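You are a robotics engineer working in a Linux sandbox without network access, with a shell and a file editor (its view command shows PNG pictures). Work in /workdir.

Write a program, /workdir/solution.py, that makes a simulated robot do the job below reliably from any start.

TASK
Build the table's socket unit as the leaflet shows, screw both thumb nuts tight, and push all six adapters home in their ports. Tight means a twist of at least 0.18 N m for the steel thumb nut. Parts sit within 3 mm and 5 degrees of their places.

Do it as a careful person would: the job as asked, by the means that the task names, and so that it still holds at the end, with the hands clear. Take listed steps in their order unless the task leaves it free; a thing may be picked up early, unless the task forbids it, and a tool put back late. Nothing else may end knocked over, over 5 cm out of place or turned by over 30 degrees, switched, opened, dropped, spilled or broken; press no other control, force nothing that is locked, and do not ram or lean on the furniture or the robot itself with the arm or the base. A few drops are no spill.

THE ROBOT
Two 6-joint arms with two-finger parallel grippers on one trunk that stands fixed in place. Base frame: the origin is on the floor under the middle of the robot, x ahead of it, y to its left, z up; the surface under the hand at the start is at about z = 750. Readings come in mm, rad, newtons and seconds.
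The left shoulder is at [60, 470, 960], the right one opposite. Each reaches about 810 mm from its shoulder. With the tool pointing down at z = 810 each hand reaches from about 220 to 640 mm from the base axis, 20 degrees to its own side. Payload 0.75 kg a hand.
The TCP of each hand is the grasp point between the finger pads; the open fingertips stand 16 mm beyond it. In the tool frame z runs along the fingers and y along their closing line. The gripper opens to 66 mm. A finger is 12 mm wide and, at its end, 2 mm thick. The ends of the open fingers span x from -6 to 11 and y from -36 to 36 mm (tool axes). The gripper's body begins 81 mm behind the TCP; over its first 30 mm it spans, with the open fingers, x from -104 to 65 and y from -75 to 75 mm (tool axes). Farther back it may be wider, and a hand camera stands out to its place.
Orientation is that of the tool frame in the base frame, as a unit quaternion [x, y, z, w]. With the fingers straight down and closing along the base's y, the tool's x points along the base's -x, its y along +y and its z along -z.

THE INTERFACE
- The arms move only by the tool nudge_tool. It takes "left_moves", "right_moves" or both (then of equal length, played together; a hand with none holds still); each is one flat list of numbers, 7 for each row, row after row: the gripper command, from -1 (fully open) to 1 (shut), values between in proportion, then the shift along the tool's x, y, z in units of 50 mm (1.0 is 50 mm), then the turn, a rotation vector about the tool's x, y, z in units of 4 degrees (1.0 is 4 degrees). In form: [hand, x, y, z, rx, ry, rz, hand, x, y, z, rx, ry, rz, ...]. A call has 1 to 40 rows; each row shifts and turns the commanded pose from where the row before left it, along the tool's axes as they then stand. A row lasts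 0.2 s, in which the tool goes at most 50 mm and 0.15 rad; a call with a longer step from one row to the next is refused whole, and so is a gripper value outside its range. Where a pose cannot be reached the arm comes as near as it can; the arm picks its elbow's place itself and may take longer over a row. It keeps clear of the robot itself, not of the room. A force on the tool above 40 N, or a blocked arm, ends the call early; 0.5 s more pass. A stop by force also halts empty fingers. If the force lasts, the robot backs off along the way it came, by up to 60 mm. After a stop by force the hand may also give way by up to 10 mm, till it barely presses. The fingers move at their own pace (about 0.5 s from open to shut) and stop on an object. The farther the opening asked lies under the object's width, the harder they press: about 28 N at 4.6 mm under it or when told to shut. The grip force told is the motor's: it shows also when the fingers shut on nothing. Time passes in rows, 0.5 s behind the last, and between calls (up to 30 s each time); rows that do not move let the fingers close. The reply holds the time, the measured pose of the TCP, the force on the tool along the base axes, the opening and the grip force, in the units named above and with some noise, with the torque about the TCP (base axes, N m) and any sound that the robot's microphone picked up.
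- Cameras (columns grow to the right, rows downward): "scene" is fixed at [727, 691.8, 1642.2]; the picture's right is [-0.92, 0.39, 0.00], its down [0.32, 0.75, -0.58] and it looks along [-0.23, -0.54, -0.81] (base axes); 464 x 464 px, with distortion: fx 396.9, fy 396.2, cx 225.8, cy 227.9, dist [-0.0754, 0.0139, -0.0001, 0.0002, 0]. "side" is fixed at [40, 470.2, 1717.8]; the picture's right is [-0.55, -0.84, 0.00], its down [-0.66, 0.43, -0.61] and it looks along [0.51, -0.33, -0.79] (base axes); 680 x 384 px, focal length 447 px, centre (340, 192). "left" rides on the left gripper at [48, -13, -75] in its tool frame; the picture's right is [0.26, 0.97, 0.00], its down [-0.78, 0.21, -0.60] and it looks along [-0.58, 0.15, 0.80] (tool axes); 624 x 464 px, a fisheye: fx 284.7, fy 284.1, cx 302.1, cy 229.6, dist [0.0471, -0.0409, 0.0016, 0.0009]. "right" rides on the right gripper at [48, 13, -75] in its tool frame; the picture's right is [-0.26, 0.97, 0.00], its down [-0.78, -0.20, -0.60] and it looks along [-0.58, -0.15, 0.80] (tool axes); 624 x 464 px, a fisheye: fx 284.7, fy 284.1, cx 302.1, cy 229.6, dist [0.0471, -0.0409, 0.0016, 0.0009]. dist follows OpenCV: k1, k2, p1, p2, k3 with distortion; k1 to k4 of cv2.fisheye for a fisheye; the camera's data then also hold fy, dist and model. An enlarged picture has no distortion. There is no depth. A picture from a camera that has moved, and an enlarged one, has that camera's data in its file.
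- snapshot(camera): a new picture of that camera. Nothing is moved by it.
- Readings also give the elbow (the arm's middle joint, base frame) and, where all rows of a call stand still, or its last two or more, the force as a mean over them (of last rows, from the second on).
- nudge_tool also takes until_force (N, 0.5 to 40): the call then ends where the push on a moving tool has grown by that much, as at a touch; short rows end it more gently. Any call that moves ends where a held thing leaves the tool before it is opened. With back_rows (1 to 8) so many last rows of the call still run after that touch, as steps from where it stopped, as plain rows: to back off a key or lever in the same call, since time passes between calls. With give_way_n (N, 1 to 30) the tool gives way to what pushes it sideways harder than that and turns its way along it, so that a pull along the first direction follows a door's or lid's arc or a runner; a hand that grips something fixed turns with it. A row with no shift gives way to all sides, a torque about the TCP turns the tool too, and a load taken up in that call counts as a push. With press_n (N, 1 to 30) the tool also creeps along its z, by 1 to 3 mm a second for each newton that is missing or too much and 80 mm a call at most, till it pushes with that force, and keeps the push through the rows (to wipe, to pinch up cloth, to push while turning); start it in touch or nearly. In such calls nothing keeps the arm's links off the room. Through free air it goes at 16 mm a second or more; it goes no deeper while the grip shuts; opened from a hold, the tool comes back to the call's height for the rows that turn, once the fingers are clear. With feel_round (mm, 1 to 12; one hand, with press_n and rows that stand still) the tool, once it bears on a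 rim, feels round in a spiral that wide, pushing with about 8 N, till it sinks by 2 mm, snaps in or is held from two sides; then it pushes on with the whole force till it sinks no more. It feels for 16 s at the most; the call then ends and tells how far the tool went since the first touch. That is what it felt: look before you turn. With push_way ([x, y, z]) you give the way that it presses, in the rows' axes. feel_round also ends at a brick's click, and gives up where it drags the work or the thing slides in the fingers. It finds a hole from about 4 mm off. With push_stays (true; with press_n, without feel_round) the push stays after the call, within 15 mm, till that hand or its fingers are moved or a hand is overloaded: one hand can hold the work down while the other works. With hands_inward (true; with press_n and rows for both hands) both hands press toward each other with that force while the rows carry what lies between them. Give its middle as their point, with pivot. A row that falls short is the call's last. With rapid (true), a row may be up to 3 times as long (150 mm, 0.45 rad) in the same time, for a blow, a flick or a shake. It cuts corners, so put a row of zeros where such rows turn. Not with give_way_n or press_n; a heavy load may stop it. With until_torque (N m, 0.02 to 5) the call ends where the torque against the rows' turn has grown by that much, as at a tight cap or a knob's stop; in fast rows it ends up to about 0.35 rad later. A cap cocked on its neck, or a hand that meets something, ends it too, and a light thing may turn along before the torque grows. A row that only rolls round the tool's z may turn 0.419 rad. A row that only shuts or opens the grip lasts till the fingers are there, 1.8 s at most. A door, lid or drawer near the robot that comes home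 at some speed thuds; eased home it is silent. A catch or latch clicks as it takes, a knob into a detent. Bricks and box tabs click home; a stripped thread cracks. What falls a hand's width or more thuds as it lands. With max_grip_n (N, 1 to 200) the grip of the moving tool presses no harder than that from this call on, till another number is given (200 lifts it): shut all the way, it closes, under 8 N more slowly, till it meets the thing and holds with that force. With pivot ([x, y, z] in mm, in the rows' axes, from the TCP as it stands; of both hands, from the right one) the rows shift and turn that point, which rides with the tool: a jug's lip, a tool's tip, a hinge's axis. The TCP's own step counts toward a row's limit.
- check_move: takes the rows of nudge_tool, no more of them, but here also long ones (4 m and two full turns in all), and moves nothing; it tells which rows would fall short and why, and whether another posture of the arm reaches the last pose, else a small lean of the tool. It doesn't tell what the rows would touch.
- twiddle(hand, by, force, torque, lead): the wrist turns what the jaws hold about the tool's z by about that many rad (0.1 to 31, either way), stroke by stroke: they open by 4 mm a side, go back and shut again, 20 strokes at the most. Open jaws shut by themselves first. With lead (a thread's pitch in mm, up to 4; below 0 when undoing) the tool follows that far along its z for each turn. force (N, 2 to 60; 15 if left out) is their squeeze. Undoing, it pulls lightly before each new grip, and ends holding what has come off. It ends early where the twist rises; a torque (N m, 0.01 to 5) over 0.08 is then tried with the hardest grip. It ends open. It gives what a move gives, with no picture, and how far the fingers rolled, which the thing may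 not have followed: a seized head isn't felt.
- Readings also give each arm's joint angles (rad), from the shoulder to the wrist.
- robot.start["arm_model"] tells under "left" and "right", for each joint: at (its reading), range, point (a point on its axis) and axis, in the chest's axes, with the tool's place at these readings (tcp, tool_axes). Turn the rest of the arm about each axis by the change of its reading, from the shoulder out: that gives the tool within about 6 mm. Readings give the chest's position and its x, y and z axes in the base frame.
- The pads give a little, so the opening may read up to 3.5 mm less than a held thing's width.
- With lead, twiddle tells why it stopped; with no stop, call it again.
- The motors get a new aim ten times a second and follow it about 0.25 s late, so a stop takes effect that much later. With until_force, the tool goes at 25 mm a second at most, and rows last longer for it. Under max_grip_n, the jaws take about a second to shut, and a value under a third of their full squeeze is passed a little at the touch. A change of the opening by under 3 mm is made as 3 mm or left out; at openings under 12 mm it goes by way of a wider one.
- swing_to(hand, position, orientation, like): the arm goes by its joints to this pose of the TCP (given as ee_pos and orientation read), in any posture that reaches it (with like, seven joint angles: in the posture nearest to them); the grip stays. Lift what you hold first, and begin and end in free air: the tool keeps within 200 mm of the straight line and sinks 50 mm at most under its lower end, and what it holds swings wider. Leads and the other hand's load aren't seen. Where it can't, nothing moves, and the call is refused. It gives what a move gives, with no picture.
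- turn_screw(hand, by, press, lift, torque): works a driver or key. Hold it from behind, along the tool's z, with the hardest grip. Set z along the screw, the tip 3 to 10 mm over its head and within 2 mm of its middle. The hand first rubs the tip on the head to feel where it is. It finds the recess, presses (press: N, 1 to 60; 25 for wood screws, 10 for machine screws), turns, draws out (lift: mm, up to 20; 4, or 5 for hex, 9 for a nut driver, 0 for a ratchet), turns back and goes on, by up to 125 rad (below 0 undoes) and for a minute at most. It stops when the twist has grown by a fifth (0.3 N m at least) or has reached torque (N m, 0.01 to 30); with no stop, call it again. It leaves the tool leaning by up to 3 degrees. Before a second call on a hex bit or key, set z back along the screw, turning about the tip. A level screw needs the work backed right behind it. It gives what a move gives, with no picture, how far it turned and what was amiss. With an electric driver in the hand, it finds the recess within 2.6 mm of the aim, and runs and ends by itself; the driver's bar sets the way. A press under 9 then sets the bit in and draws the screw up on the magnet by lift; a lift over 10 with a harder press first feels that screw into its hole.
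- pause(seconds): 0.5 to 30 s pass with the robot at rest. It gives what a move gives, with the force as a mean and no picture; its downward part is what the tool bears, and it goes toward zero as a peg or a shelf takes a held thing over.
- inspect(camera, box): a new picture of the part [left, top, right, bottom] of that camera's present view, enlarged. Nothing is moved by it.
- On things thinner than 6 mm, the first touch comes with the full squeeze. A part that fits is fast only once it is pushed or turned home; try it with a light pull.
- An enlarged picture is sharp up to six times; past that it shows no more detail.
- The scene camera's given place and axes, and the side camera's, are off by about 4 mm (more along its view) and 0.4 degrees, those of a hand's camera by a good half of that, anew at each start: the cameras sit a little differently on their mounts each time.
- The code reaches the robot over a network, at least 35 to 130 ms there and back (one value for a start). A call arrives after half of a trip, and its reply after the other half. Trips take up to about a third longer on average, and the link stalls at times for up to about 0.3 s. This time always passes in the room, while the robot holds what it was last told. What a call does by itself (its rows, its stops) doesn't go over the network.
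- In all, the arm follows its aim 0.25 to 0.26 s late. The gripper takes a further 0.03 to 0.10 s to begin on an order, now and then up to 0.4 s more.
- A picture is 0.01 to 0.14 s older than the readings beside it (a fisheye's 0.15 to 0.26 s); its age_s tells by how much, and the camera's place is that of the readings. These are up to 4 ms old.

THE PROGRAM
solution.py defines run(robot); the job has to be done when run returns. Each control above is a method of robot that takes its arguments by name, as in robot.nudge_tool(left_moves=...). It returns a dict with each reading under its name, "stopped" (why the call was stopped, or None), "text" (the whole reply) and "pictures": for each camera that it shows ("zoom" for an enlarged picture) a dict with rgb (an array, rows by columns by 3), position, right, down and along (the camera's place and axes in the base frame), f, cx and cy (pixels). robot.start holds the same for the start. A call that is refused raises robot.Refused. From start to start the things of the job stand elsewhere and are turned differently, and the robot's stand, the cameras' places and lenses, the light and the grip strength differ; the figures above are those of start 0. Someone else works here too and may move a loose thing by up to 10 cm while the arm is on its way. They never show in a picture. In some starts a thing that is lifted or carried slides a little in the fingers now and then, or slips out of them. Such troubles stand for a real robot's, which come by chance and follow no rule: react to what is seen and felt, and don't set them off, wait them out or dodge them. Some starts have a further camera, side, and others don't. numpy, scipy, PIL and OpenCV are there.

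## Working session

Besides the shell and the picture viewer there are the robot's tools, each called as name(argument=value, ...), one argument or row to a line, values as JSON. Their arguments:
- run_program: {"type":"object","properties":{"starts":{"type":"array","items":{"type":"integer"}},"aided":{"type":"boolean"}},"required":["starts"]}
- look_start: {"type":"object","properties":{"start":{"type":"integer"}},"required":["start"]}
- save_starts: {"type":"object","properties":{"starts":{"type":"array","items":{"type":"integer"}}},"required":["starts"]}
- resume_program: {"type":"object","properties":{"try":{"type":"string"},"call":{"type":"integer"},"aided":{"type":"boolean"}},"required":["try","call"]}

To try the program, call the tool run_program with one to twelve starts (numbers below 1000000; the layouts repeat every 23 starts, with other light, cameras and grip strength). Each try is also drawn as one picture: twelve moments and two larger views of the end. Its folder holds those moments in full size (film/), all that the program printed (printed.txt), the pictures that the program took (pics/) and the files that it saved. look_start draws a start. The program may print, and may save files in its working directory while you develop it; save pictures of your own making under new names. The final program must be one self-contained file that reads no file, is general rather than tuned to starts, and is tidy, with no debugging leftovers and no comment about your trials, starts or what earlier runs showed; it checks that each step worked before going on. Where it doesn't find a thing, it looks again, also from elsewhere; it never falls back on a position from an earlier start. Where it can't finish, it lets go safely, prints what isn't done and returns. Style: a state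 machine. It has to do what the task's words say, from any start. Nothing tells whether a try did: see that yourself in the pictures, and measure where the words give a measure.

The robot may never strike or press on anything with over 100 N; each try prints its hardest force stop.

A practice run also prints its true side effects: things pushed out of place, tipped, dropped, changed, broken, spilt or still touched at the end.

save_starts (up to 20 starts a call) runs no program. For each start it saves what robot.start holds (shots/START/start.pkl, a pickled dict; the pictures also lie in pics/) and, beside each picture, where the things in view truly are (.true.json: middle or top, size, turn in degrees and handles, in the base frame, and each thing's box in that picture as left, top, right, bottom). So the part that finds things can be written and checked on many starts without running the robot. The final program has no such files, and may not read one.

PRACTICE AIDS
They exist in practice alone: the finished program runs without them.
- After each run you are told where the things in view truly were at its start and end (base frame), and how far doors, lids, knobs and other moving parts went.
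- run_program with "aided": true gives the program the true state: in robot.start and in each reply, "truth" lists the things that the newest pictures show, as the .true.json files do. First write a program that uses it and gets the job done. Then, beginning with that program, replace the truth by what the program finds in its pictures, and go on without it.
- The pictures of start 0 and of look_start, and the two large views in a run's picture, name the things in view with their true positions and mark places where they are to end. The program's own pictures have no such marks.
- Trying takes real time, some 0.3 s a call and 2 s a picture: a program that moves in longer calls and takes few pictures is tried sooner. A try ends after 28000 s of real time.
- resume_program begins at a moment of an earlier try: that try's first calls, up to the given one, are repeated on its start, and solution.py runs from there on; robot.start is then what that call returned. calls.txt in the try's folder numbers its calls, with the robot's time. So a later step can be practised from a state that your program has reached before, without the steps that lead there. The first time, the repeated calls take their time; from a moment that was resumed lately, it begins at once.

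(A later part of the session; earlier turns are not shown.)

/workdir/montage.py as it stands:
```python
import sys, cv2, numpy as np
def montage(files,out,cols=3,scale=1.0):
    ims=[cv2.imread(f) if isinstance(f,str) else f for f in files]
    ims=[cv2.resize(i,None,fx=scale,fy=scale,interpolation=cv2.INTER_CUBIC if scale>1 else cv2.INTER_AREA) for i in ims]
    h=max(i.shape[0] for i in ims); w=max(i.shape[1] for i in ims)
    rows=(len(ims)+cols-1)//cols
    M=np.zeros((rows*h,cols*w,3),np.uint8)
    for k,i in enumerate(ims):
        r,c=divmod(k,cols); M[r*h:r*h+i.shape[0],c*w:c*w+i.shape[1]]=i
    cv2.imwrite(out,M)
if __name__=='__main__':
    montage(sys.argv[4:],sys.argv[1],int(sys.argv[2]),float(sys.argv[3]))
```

```bash
cd /workdir; cat > lt.py <<'E'
import json,glob,pickle
for s in range(25):
    T={}
    for f in sorted(glob.glob(f'shots/{s}/pics/*.true.json')):
        for t in json.load(open(f))['things']:
            T[(t['name'],tuple(t['centre']))]=t
    st=pickle.load(open(f'shots/{s}/start.pkl','rb'))
    print('==',s,list(st['pictures']),len(T), st['left_ee_pos'],st['right_ee_pos'], st['chest position'], st['chest axes'][0])
    print('   '+'; '.join(f"{t['name'][:7]} {t['centre'][0]:.0f},{t['centre'][1]:.0f},{t['centre'][2]:.0f} y{t['yaw']:.0f}"+(f" t{t['tilt']}" if t['tilt'] else '') for k,t in sorted(T.items())))
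E
python3 lt.py
```

```text
== 0 ['scene', 'right', 'left', 'side'] 16 [262.8, 120.4, 1076.3] [318.8, -151.8, 1037.1] [0.0, 0.1, 960.0] [1.0, 0.0, 0.0]
   audio m 600,355,776 y-90; audio r 555,-205,786 y-90; charger 693,-234,761 y-162 t90; charger 708,-343,761 y84 t90; data mo 600,410,776 y-90; mains m 420,395,776 y-90; mains m 707,337,771 y57; memory  500,-205,790 y-90; network 605,-295,788 y-90; network 786,457,771 y148; socket  610,58,760 y-88; steel t 420,-290,766 y-90; steel t 456,-369,758 y175; switch  385,196,772 y-82; video m 380,91,771 y-82; video r 555,-295,795 y-90
== 1 ['scene', 'right', 'left', 'side'] 16 [343.1, 80.0, 998.0] [354.2, -220.7, 1010.8] [-0.0, 0.0, 960.0] [1.0, -0.0002, 0.0]
   audio m 600,205,776 y-90; audio r 555,-355,786 y-90; charger 367,-481,765 y9 t90; charger 378,-133,761 y-69 t90; data mo 600,260,776 y-90; mains m 420,245,776 y-90; mains m 574,324,771 y-91; memory  500,-355,790 y-90; network 605,-445,788 y-90; network 746,251,771 y48; socket  616,-76,760 y-89; steel t 420,-440,766 y-90; steel t 583,-527,758 y-127; switch  680,240,772 y35; video m 702,161,771 y110; video r 555,-445,795 y-90
== 2 ['scene', 'right', 'left', 'side'] 16 [392.2, 342.5, 1063.3] [342.4, -83.7, 1013.3] [0.1, -0.0, 960.1] [1.0, 0.0, 0.0]
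   audio m 600,405,776 y-90; audio r 538,-164,786 y-88; charger 378,33,761 y60 t90; charger 411,-196,769 y119 t90; data mo 600,460,776 y-90; mains m 420,445,776 y-90; mains m 510,355,776 y-90; memory  483,-167,790 y-88; network 592,-252,788 y-88; network 722,457,771 y-62; socket  613,101,760 y-88; steel t 407,-255,766 y-88; steel t 454,-317,763 y6 t90; switch  751,377,772 y-169; video m 383,207,771 y-134; video r 542,-254,795 y-88
== 3 ['scene', 'right', 'left', 'side'] 16 [363.7, 205.0, 989.6] [379.4, -171.0, 993.9] [0.2, 0.2, 960.1] [1.0, -0.0002, 0.0]
   audio m 600,305,776 y-90; audio r 559,-259,786 y-91; charger 393,-160,761 y-177 t90; charger 729,-301,761 y-171 t90; data mo 600,360,776 y-90; mains m 420,345,776 y-90; mains m 756,264,771 y98; memory  504,-258,790 y-91; network 608,-350,788 y-91; network 389,79,771 y11; socket  612,-12,760 y-88; steel t 420,-94,758 y-42; steel t 423,-342,766 y-91; switch  689,311,772 y-43; video m 687,417,771 y-165; video r 558,-349,795 y-91
== 4 ['scene', 'right', 'left', 'side'] 16 [286.2, 31.9, 1047.6] [450.0, -327.6, 1010.0] [0.0, 0.0, 960.1] [1.0, 0.0, 0.0]
   audio m 650,205,776 y-90; audio r 605,-355,786 y-90; charger 423,-313,766 y-2 t90; charger 435,-506,761 y12 t90; data mo 650,260,776 y-90; mains m 470,245,776 y-90; mains m 593,317,771 y93; memory  550,-355,790 y-90; network 655,-445,788 y-90; network 493,318,771 y-14; socket  669,-75,760 y-89; steel t 428,-245,758 y147; steel t 470,-440,766 y-90; switch  472,45,772 y-88; video m 470,150,776 y-90; video r 605,-445,795 y-90
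== 5 ['scene', 'right', 'left', 'side'] 16 [325.0, 138.6, 999.4] [317.6, -152.4, 1041.2] [-0.0, 0.0, 959.9] [1.0, -0.0002, 0.0]
   audio m 600,305,776 y-90; audio r 560,-266,786 y-95; charger 401,-145,761 y-161 t90; charger 562,-176,771 y-179 t90; data mo 600,360,776 y-90; mains m 420,345,776 y-90; mains m 510,255,776 y-90; memory  505,-262,790 y-95; network 602,-360,788 y-95; network 724,264,771 y-38; socket  618,0,760 y-89; steel t 392,-253,766 y-109; steel t 418,-340,766 y-95; switch  388,52,772 y61; video m 404,-40,771 y-166; video r 552,-356,795 y-95
== 6 ['scene', 'right', 'left', 'side'] 16 [363.4, 206.5, 1020.9] [327.2, -130.4, 1018.2] [-0.2, -0.1, 960.1] [1.0, -0.0002, 0.0]
   audio m 600,305,776 y-90; audio r 556,-265,786 y-86; charger 424,-166,761 y158 t90; charger 431,-60,761 y76 t90; data mo 600,360,776 y-90; mains m 420,345,776 y-90; mains m 510,255,776 y-90; memory  501,-269,790 y-86; network 612,-352,788 y-86; network 771,384,771 y-100; socket  615,0,760 y-90; steel t 427,-360,766 y-86; steel t 682,-321,758 y105; switch  755,321,772 y166; video m 373,48,771 y-65; video r 562,-355,795 y-86
== 7 ['scene', 'right', 'left', 'side'] 16 [338.3, 99.0, 1012.5] [304.1, -180.2, 1075.3] [0.1, 0.2, 960.0] [1.0, 0.0, 0.0]
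   audio m 600,305,776 y-90; audio r 555,-255,786 y-90; charger 579,-183,767 y-178 t59; charger 744,-365,761 y-17 t90; data mo 600,360,776 y-90; mains m 420,345,776 y-90; mains m 510,255,776 y-90; memory  500,-255,790 y-90; network 605,-345,788 y-90; network 723,390,771 y54; socket  610,-1,760 y-91; steel t 420,-340,766 y-90; steel t 725,-273,758 y92; switch  724,253,772 y-34; video m 370,68,771 y-85; video r 555,-345,795 y-90
== 8 ['scene', 'right', 'left', 'side'] 16 [374.6, 183.4, 1008.9] [328.4, -128.5, 993.5] [-0.1, -0.0, 960.0] [1.0, -0.0002, 0.0]
   audio m 600,305,776 y-90; audio r 531,-241,786 y-86; charger 440,-411,764 y-120 t85; charger 686,-272,761 y128 t90; data mo 600,360,776 y-90; mains m 401,161,771 y-161; mains m 420,345,776 y-90; memory  476,-245,790 y-86; network 588,-328,788 y-86; network 388,25,771 y135; socket  616,11,760 y-88; steel t 384,-33,758 y2; steel t 403,-336,766 y-86; switch  721,353,772 y-127; video m 385,424,771 y-101; video r 538,-331,795 y-86
== 9 ['scene', 'right', 'left', 'side'] 16 [347.8, 56.5, 989.3] [394.6, -230.2, 1004.3] [-0.1, 0.2, 960.0] [1.0, -0.0002, 0.0]
   audio m 600,205,776 y-90; audio r 550,-364,786 y-90; charger 377,-211,761 y-131 t90; charger 381,-322,770 y-103 t109; data mo 600,260,776 y-90; mains m 420,245,776 y-90; mains m 510,155,776 y-90; memory  495,-364,790 y-90; network 600,-454,788 y-90; network 587,315,771 y-108; socket  615,-100,760 y-90; steel t 415,-449,766 y-90; steel t 518,-301,758 y5; switch  419,-31,772 y102; video m 420,150,776 y-90; video r 550,-454,795 y-90
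== 10 ['scene', 'right', 'left', 'side'] 16 [280.5, 69.8, 1085.1] [355.9, -217.8, 1040.7] [0.0, -0.0, 960.0] [1.0, -0.0002, 0.0]
   audio m 602,289,776 y-99; audio r 552,-261,786 y-92; charger 378,-259,768 y-100 t103; charger 450,-417,764 y-151 t81; data mo 610,344,776 y-99; mains m 430,356,776 y-99; mains m 505,253,776 y-99; memory  497,-259,790 y-92; network 599,-352,788 y-92; network 772,282,771 y85; socket  623,10,760 y-90; steel t 415,-342,766 y-92; steel t 431,-31,758 y115; switch  406,38,772 y-167; video m 659,403,771 y-154; video r 549,-351,795 y-92
== 11 ['scene', 'right', 'left', 'side'] 16 [277.3, 81.2, 1074.6] [313.5, -163.3, 1078.8] [0.1, -0.1, 960.0] [1.0, 0.0, 0.0]
   audio m 591,308,776 y-93; audio r 535,-238,786 y-84; charger 376,-201,768 y167 t101; charger 708,-303,761 y-3 t90; data mo 594,363,776 y-93; mains m 414,358,776 y-93; mains m 748,271,771 y89; memory  481,-243,790 y-84; network 594,-322,788 y-84; network 575,434,771 y-19; socket  623,6,760 y-90; steel t 410,-336,766 y-84; steel t 501,-413,758 y166; switch  405,35,772 y176; video m 409,263,776 y-93; video r 544,-327,795 y-84
== 12 ['scene', 'right', 'left', 'side'] 16 [349.4, 229.1, 1025.3] [279.4, -69.1, 1077.1] [-0.1, -0.1, 959.9] [1.0, -0.0002, 0.0]
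   audio m 600,405,776 y-90; audio r 555,-155,786 y-90; charger 395,-79,763 y24 t77; charger 493,-321,761 y113 t90; data mo 600,460,776 y-90; mains m 418,238,771 y-108; mains m 420,445,776 y-90; memory  500,-155,790 y-90; network 605,-245,788 y-90; network 370,160,771 y133; socket  617,101,760 y-86; steel t 391,16,758 y-83; steel t 420,-240,766 y-90; switch  682,429,772 y-165; video m 392,73,771 y38; video r 555,-245,795 y-90
== 13 ['scene', 'right', 'left', 'side'] 16 [328.9, 127.1, 1022.0] [375.0, -181.7, 1000.9] [0.0, 0.0, 959.9] [1.0, 0.0, 0.0]
   audio m 600,305,776 y-90; audio r 555,-255,786 y-90; charger 391,-385,769 y59 t90; charger 721,-308,761 y-77 t90; data mo 600,360,776 y-90; mains m 420,345,776 y-90; mains m 510,255,776 y-90; memory  500,-255,790 y-90; network 605,-345,788 y-90; network 773,333,771 y-48; socket  608,5,760 y-89; steel t 420,-340,766 y-90; steel t 448,-289,766 y-124; switch  603,430,772 y-97; video m 474,421,771 y-149; video r 555,-345,795 y-90
== 14 ['scene', 'right', 'left', 'side'] 16 [363.4, 206.0, 1043.8] [282.5, -54.6, 1052.3] [-0.0, 0.1, 959.9] [1.0, -0.0002, 0.0]
   audio m 650,405,776 y-90; audio r 605,-155,786 y-90; charger 455,53,761 y128 t90; charger 538,-324,761 y96 t90; data mo 650,460,776 y-90; mains m 458,159,771 y-30; mains m 470,445,776 y-90; memory  550,-155,790 y-90; network 655,-245,788 y-90; network 623,524,771 y95; socket  665,100,760 y-90; steel t 436,-52,758 y179; steel t 470,-240,766 y-90; switch  650,350,777 y-90; video m 736,392,771 y36; video r 605,-245,795 y-90
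== 15 ['scene', 'right', 'left', 'side'] 16 [325.2, 137.3, 987.9] [365.7, -200.9, 1026.1] [-0.1, -0.1, 960.0] [1.0, 0.0, 0.0]
   audio m 600,255,776 y-90; audio r 555,-305,786 y-90; charger 374,-119,761 y21 t90; charger 420,-212,761 y-96 t90; data mo 600,310,776 y-90; mains m 420,295,776 y-90; mains m 727,247,771 y139; memory  500,-305,790 y-90; network 605,-395,788 y-90; network 510,300,776 y-90; socket  607,-64,760 y-90; steel t 420,-390,766 y-90; steel t 665,-379,758 y0; switch  406,22,772 y122; video m 559,142,771 y-91; video r 555,-395,795 y-90
== 16 ['scene', 'right', 'left', 'side'] 16 [326.2, 135.7, 1040.3] [266.7, -111.0, 1066.0] [0.0, 0.1, 960.0] [1.0, 0.0, 0.0]
   audio m 600,305,776 y-90; audio r 555,-255,786 y-90; charger 486,-411,761 y-94 t90; charger 738,-294,761 y-146 t90; data mo 600,360,776 y-90; mains m 420,345,776 y-90; mains m 736,297,771 y-150; memory  500,-255,790 y-90; network 605,-345,788 y-90; network 394,108,771 y25; socket  615,0,760 y-90; steel t 416,-129,758 y-146; steel t 420,-340,766 y-90; switch  400,418,772 y44; video m 383,180,771 y77; video r 555,-345,795 y-90
== 17 ['scene', 'right', 'left', 'side'] 16 [363.0, 206.5, 1053.2] [272.1, -95.5, 1054.6] [-0.2, -0.2, 960.0] [1.0, -0.0002, 0.0]
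   audio m 600,305,776 y-90; audio r 555,-255,786 y-90; charger 372,-157,761 y-178 t90; charger 711,-355,761 y-134 t90; data mo 600,360,776 y-90; mains m 401,32,771 y-56; mains m 420,345,776 y-90; memory  500,-255,790 y-90; network 605,-345,788 y-90; network 691,361,771 y45; socket  621,13,760 y-90; steel t 413,-66,758 y113; steel t 420,-340,766 y-90; switch  568,416,772 y-99; video m 378,143,771 y130; video r 555,-345,795 y-90
== 18 ['scene', 'right', 'left', 'side'] 16 [328.8, 128.4, 1028.7] [324.7, -138.0, 1006.9] [0.0, 0.1, 960.0] [1.0, -0.0002, 0.0]
   audio m 600,305,776 y-90; audio r 555,-255,786 y-90; charger 509,-414,761 y-91 t90; charger 746,-339,761 y-66 t90; data mo 600,360,776 y-90; mains m 420,345,776 y-90; mains m 690,260,771 y-92; memory  500,-255,790 y-90; network 605,-345,788 y-90; network 744,385,771 y-172; socket  621,30,760 y-89; steel t 391,-98,758 y-103; steel t 420,-340,766 y-90; switch  425,65,772 y95; video m 382,-46,771 y110; video r 555,-345,795 y-90
== 19 ['scene', 'right', 'left', 'side'] 16 [361.4, 209.1, 996.6] [320.0, -149.1, 1054.1] [-0.0, 0.1, 960.2] [1.0, -0.0002, 0.0]
   audio m 600,305,776 y-90; audio r 555,-255,786 y-90; charger 390,28,761 y-137 t90; charger 689,-288,761 y-171 t90; data mo 600,360,776 y-90; mains m 420,345,776 y-90; mains m 696,310,771 y-67; memory  500,-255,790 y-90; network 605,-345,788 y-90; network 510,350,776 y-90; socket  615,0,760 y-90; steel t 420,-340,766 y-90; steel t 700,-405,758 y155; switch  389,161,772 y-97; video m 568,416,771 y92; video r 555,-345,795 y-90
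== 20 ['scene', 'right', 'left', 'side'] 16 [344.1, 73.4, 962.7] [436.2, -296.2, 997.1] [0.0, 0.2, 960.0] [1.0, -0.0002, 0.0]
   audio m 600,255,776 y-90; audio r 558,-302,786 y-91; charger 383,-449,765 y-178 t71; charger 398,-300,769 y-165 t90; data mo 600,310,776 y-90; mains m 420,295,776 y-90; mains m 540,364,771 y-89; memory  503,-301,790 y-91; network 607,-393,788 y-91; network 744,211,771 y104; socket  625,-51,760 y-88; steel t 422,-385,766 y-91; steel t 423,-205,758 y-128; switch  600,200,777 y-90; video m 401,63,771 y-8; video r 557,-392,795 y-91
== 21 ['scene', 'right', 'left', 'side'] 16 [380.3, 171.1, 963.0] [305.6, -177.9, 1072.3] [0.2, -0.2, 960.0] [1.0, 0.0, 0.0]
   audio m 600,305,776 y-90; audio r 555,-255,786 y-90; charger 540,-441,761 y-128 t90; charger 719,-350,761 y-2 t90; data mo 600,360,776 y-90; mains m 384,158,771 y94; mains m 420,345,776 y-90; memory  500,-255,790 y-90; network 605,-345,788 y-90; network 688,309,771 y-95; socket  613,5,760 y-89; steel t 384,-414,758 y-71; steel t 420,-340,766 y-90; switch  600,250,777 y-90; video m 381,-85,771 y-104; video r 555,-345,795 y-90
== 22 ['scene', 'right', 'left', 'side'] 16 [309.3, 171.4, 1079.9] [335.9, -106.2, 962.9] [-0.1, 0.0, 960.1] [1.0, -0.0002, 0.0]
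   audio m 600,305,776 y-90; audio r 555,-255,786 y-90; charger 373,-393,766 y-178 t90; charger 394,-160,761 y87 t90; data mo 600,360,776 y-90; mains m 420,345,776 y-90; mains m 510,255,776 y-90; memory  500,-255,790 y-90; network 605,-345,788 y-90; network 629,424,771 y36; socket  615,0,760 y-90; steel t 373,-66,758 y13; steel t 420,-340,766 y-90; switch  750,297,772 y180; video m 443,414,771 y-105; video r 555,-345,795 y-90
== 23 ['scene', 'right', 'left', 'side'] 16 [330.1, 124.8, 1028.0] [381.0, -169.2, 986.7] [0.0, -0.1, 960.0] [1.0, 0.0, 0.0]
   audio m 600,355,776 y-90; audio r 555,-205,786 y-90; charger 693,-234,761 y-162 t90; charger 708,-343,761 y84 t90; data mo 600,410,776 y-90; mains m 420,395,776 y-90; mains m 707,337,771 y57; memory  500,-205,790 y-90; network 605,-295,788 y-90; network 786,457,771 y148; socket  610,58,760 y-88; steel t 420,-290,766 y-90; steel t 456,-369,758 y175; switch  385,196,772 y-82; video m 380,91,771 y-82; video r 555,-295,795 y-90
== 24 ['scene', 'right', 'left', 'side'] 16 [346.3, 65.1, 990.8] [383.2, -281.2, 1003.7] [-0.2, -0.1, 959.8] [1.0, -0.0002, 0.0]
   audio m 600,205,776 y-90; audio r 555,-355,786 y-90; charger 367,-481,765 y9 t90; charger 378,-133,761 y-69 t90; data mo 600,260,776 y-90; mains m 420,245,776 y-90; mains m 574,324,771 y-91; memory  500,-355,790 y-90; network 605,-445,788 y-90; network 746,251,771 y48; socket  616,-76,760 y-89; steel t 420,-440,766 y-90; steel t 583,-527,758 y-127; switch  680,240,772 y35; video m 702,161,771 y110; video r 555,-445,795 y-90
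```

```bash
cd /workdir; cat > solution.py <<'E'
import numpy as np
def run(robot):
    r=robot.inspect(camera='scene',box=[55,80,260,270]); print(r['text'])
    r=robot.inspect(camera='scene',box=[55,85,155,185])
    r=robot.inspect(camera='scene',box=[145,85,245,185])
    r=robot.inspect(camera='scene',box=[75,165,175,265])
    r=robot.inspect(camera='scene',box=[160,150,260,250])
    r=robot.inspect(camera='scene',box=[170,190,320,310])
    r=robot.inspect(camera='scene',box=[40,270,200,400])
    r=robot.inspect(camera='scene',box=[260,150,400,270])
    r=robot.inspect(camera='left',box=[100,240,340,440]); print(r['text']); print({k:(v if k!='rgb' else v.shape) for k,v in r['pictures']['zoom'].items()})
    r=robot.nudge_tool(left_moves=[-1,0,0,0,0,0,0]*2); print(r['text']); print(list(r), list(r['pictures']))
    r=robot.snapshot(camera='left'); print(r['text'])
E
```

```text
(no output)
```

run_program(
  starts=[4],
)

```text
start 4: the program ran to its end; ended at 2 s after 11 calls; force stops 0; side effects: none; picture: runs/004_start4/film.png
truly, at the start (base frame, mm): switch module middle [472.0, 45.0, 772.0], turned -88.0 degrees; mains module middle [470.0, 245.0, 776.0], turned -90.0 degrees; mains module middle [593.0, 317.0, 771.0], turned 93.0 degrees; data module middle [650.0, 260.0, 776.0], turned -90.0 degrees; video module middle [470.0, 150.0, 776.0], turned -90.0 degrees; network module middle [493.0, 318.0, 771.0], turned -14.0 degrees; audio module middle [650.0, 205.0, 776.0], turned -90.0 degrees; socket hood middle [669.0, -75.0, 760.0], turned -89.0 degrees; charger middle [435.0, -506.0, 761.0], turned 12.0 degrees; charger middle [423.0, -313.0, 766.0], turned -2.0 degrees; memory stick middle [550.0, -355.0, 790.0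], turned -90.0 degrees; video receiver middle [605.0, -445.0, 795.0], turned -90.0 degrees; network adapter middle [655.0, -445.0, 788.0], turned -90.0 degrees; audio receiver middle [605.0, -355.0, 786.0], turned -90.0 degrees; steel thumb nut middle [428.0, -245.0, 758.0], turned 147.0 degrees; steel thumb nut middle [470.0, -440.0, 766.0], turned -90.0 degrees
truly, at the end (base frame, mm): switch module middle [472.0, 45.0, 772.0], turned -88.0 degrees; mains module middle [470.0, 245.0, 776.0], turned -90.0 degrees; mains module middle [593.0, 317.0, 771.0], turned 93.0 degrees; data module middle [650.0, 260.0, 776.0], turned -90.0 degrees; video module middle [470.0, 150.0, 776.0], turned -90.0 degrees; network module middle [493.0, 318.0, 771.0], turned -14.0 degrees; audio module middle [650.0, 205.0, 776.0], turned -90.0 degrees; socket hood middle [669.0, -75.0, 760.0], turned -89.0 degrees; charger middle [435.0, -506.0, 761.0], turned 12.0 degrees; charger middle [423.0, -313.0, 766.0], turned -2.0 degrees; memory stick middle [550.0, -355.0, 790.0], turned -90.0 degrees; video receiver middle [605.0, -445.0, 795.0], turned -90.0 degrees; network adapter middle [655.0, -445.0, 788.0], turned -90.0 degrees; audio receiver middle [605.0, -355.0, 786.0], turned -90.0 degrees; steel thumb nut middle [428.0, -245.0, 758.0], turned 147.0 degrees; steel thumb nut middle [470.0, -440.0, 766.0], turned -90.0 degrees
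2.23 times; it has an f, cx and cy of its own
1.71 times; it has an f, cx and cy of its own
{'position': array([ 239.3,   18.2, 1122.7]), 'right': array([-0.2542,  0.967 ,  0.0179]), 'down': array([0.7792, 0.1938, 0.5961]), 'along': array([ 0.5729,  0.1655, -0.8027]), 'f': 486.0, 'cx': 545.0, 'cy': 18.5, 'age_s': 0.219, 'rgb': (624, 624, 3)}
time_s: 1.5
left_ee_pos: [286.7, 32.2, 1047.5]
left_orientation: [0.002, 1.0, 0.008, -0.003]
left_wrist_force: [2.0, -5.5, 3.9]
left_mean force: [3.7, -6.22, 3.69]
left_wrist_torque: [0.21, 0.21, -0.04]
left_width: 65.9
left_grasp_force: 0.1
left_joint angles: [1.094, 0.527, 0.0, 0.85, -0.002, 1.782, 1.089]
left_elbow: [153.1, 290.1, 1189.0]
right_ee_pos: [450.0, -327.7, 1010.0]
right_orientation: [-0.002, 1.0, -0.002, -0.006]
right_wrist_force: [1.7, 0.9, 1.1]
right_mean force: [2.46, 0.54, 1.2]
right_wrist_torque: [0.04, 0.14, 0.0]
right_width: 65.9
right_grasp_force: 0.1
right_joint angles: [0.349, 0.206, 0.0, 1.471, 0.0, 1.478, 0.346]
right_elbow: [172.1, -429.0, 1240.9]
left joints allow a turn about the tool's z of: [4.014, -1.92]
chest position: [0.0, 0.0, 960.1]
chest axes: [[1.0, 0.0, 0.0], [0.0, 1.0, 0.0], [0.0, 0.0, 1.0]]
['stopped', 'text', 'time_s', 'left_ee_pos', 'left_orientation', 'left_wrist_force', 'left_mean force', 'left_wrist_torque', 'left_width', 'left_grasp_force', 'left_joint angles', 'left_elbow', 'right_ee_pos', 'right_orientation', 'right_wrist_force', 'right_mean force', 'right_wrist_torque', 'right_width', 'right_grasp_force', 'right_joint angles', 'right_elbow', "left joints allow a turn about the tool's z of", 'chest position', 'chest axes', 'pictures'] []
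taken
```

```bash
cd /workdir; ls -R runs/004_start4; cat runs/004_start4/calls.txt; python3 montage.py v/m.png 2 1.8 runs/004_start4/pics/*00[2345]*.png
```

```text
runs/004_start4:
calls.txt
film
film.png
pics
printed.txt
solution.py

runs/004_start4/film:
00_0s.png
01_0s.png
02_0s.png
03_0s.png
04_0s.png
05_0s.png
06_2s.png
07_2s.png
08_2s.png
09_2s.png
10_2s.png
11_2s.png

runs/004_start4/pics:
000_left.json
000_left.png
000_right.json
000_right.png
000_scene.json
000_scene.png
000_side.json
000_side.png
001_zoom.json
001_zoom.png
002_zoom.json
002_zoom.png
003_zoom.json
003_zoom.png
004_zoom.json
004_zoom.png
005_zoom.json
005_zoom.png
006_zoom.json
006_zoom.png
007_zoom.json
007_zoom.png
008_zoom.json
008_zoom.png
009_zoom.json
009_zoom.png
011_left.json
011_left.png
1 0.1 s inspect
2 0.1 s inspect
3 0.2 s inspect
4 0.2 s inspect
5 0.3 s inspect
6 0.3 s inspect
7 0.4 s inspect
8 0.4 s inspect
9 0.5 s inspect
10 1.5 s nudge_tool
11 1.5 s snapshot
```

View /workdir/runs/004_start4/film.png

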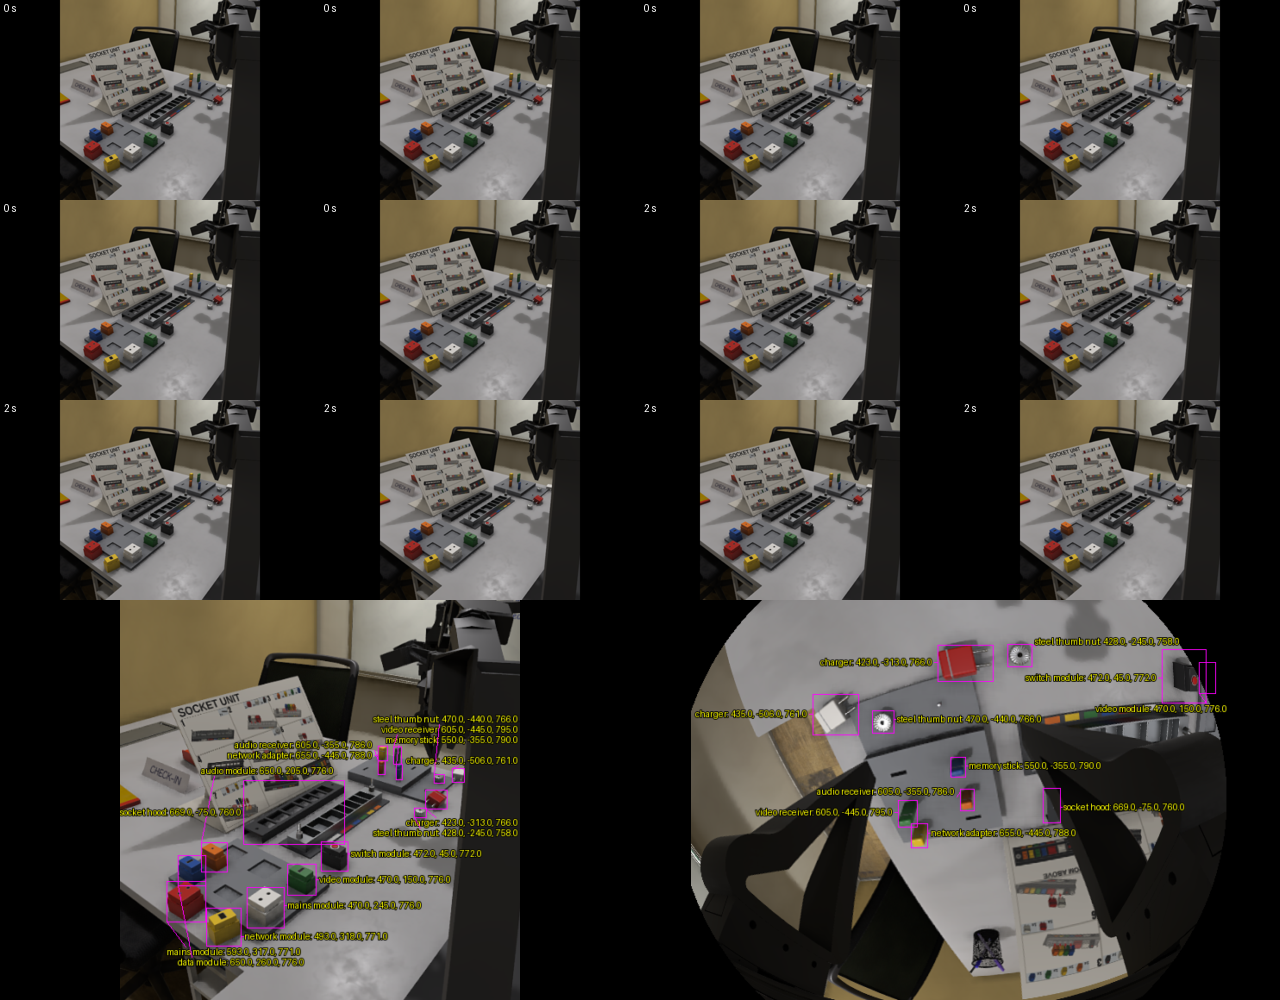

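View /workdir/v/m.png

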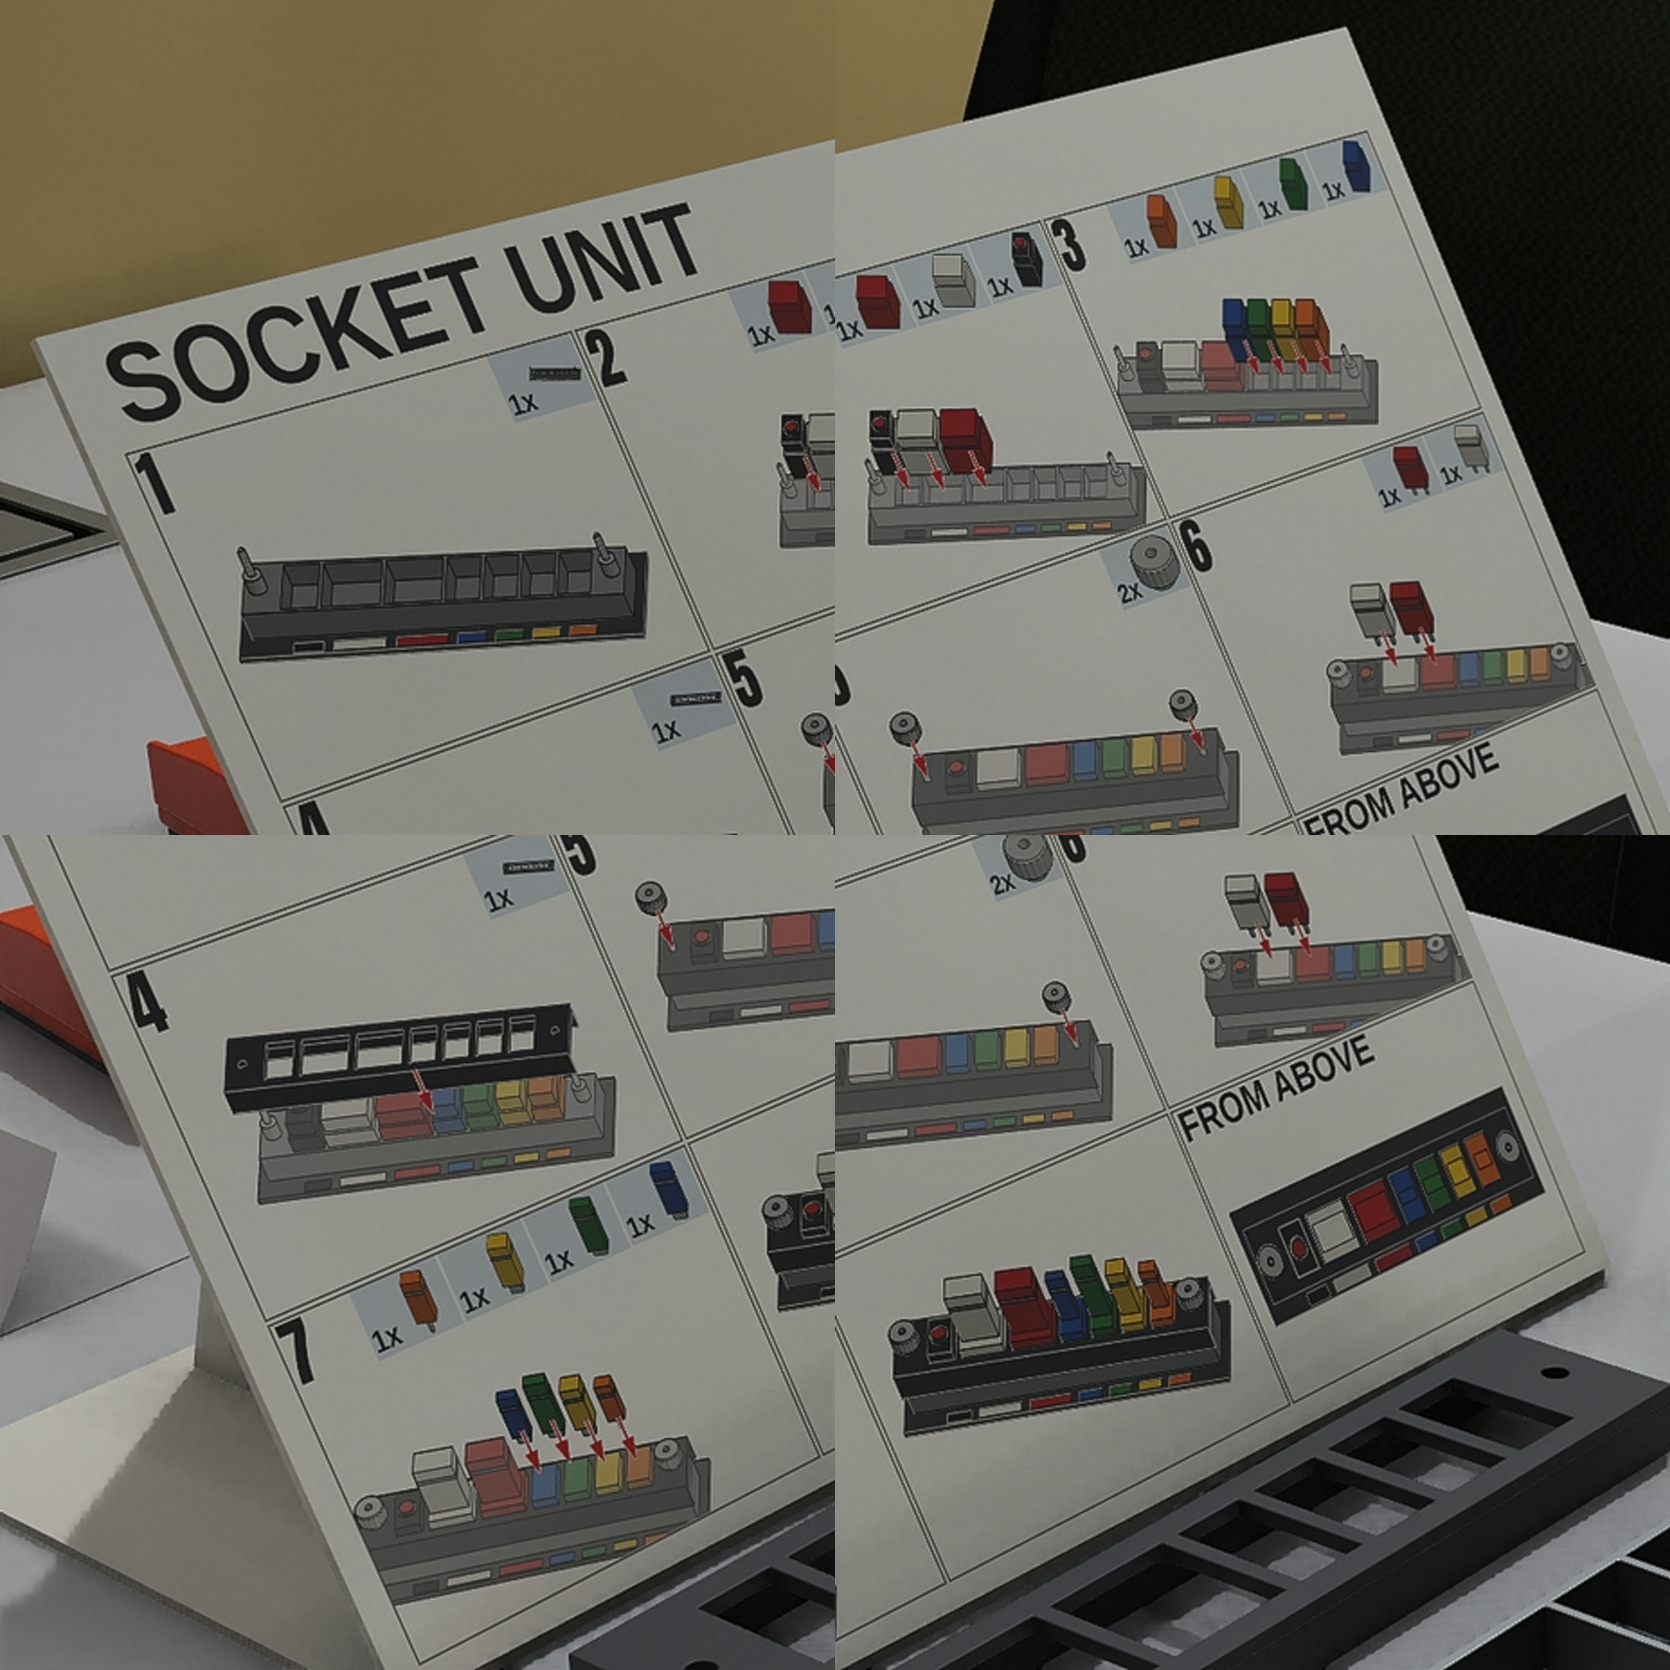

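```bash
cd /workdir; python3 montage.py v/m.png 2 1.6 runs/004_start4/pics/*00[6789]_zoom.png
```

```text
(no output)
```

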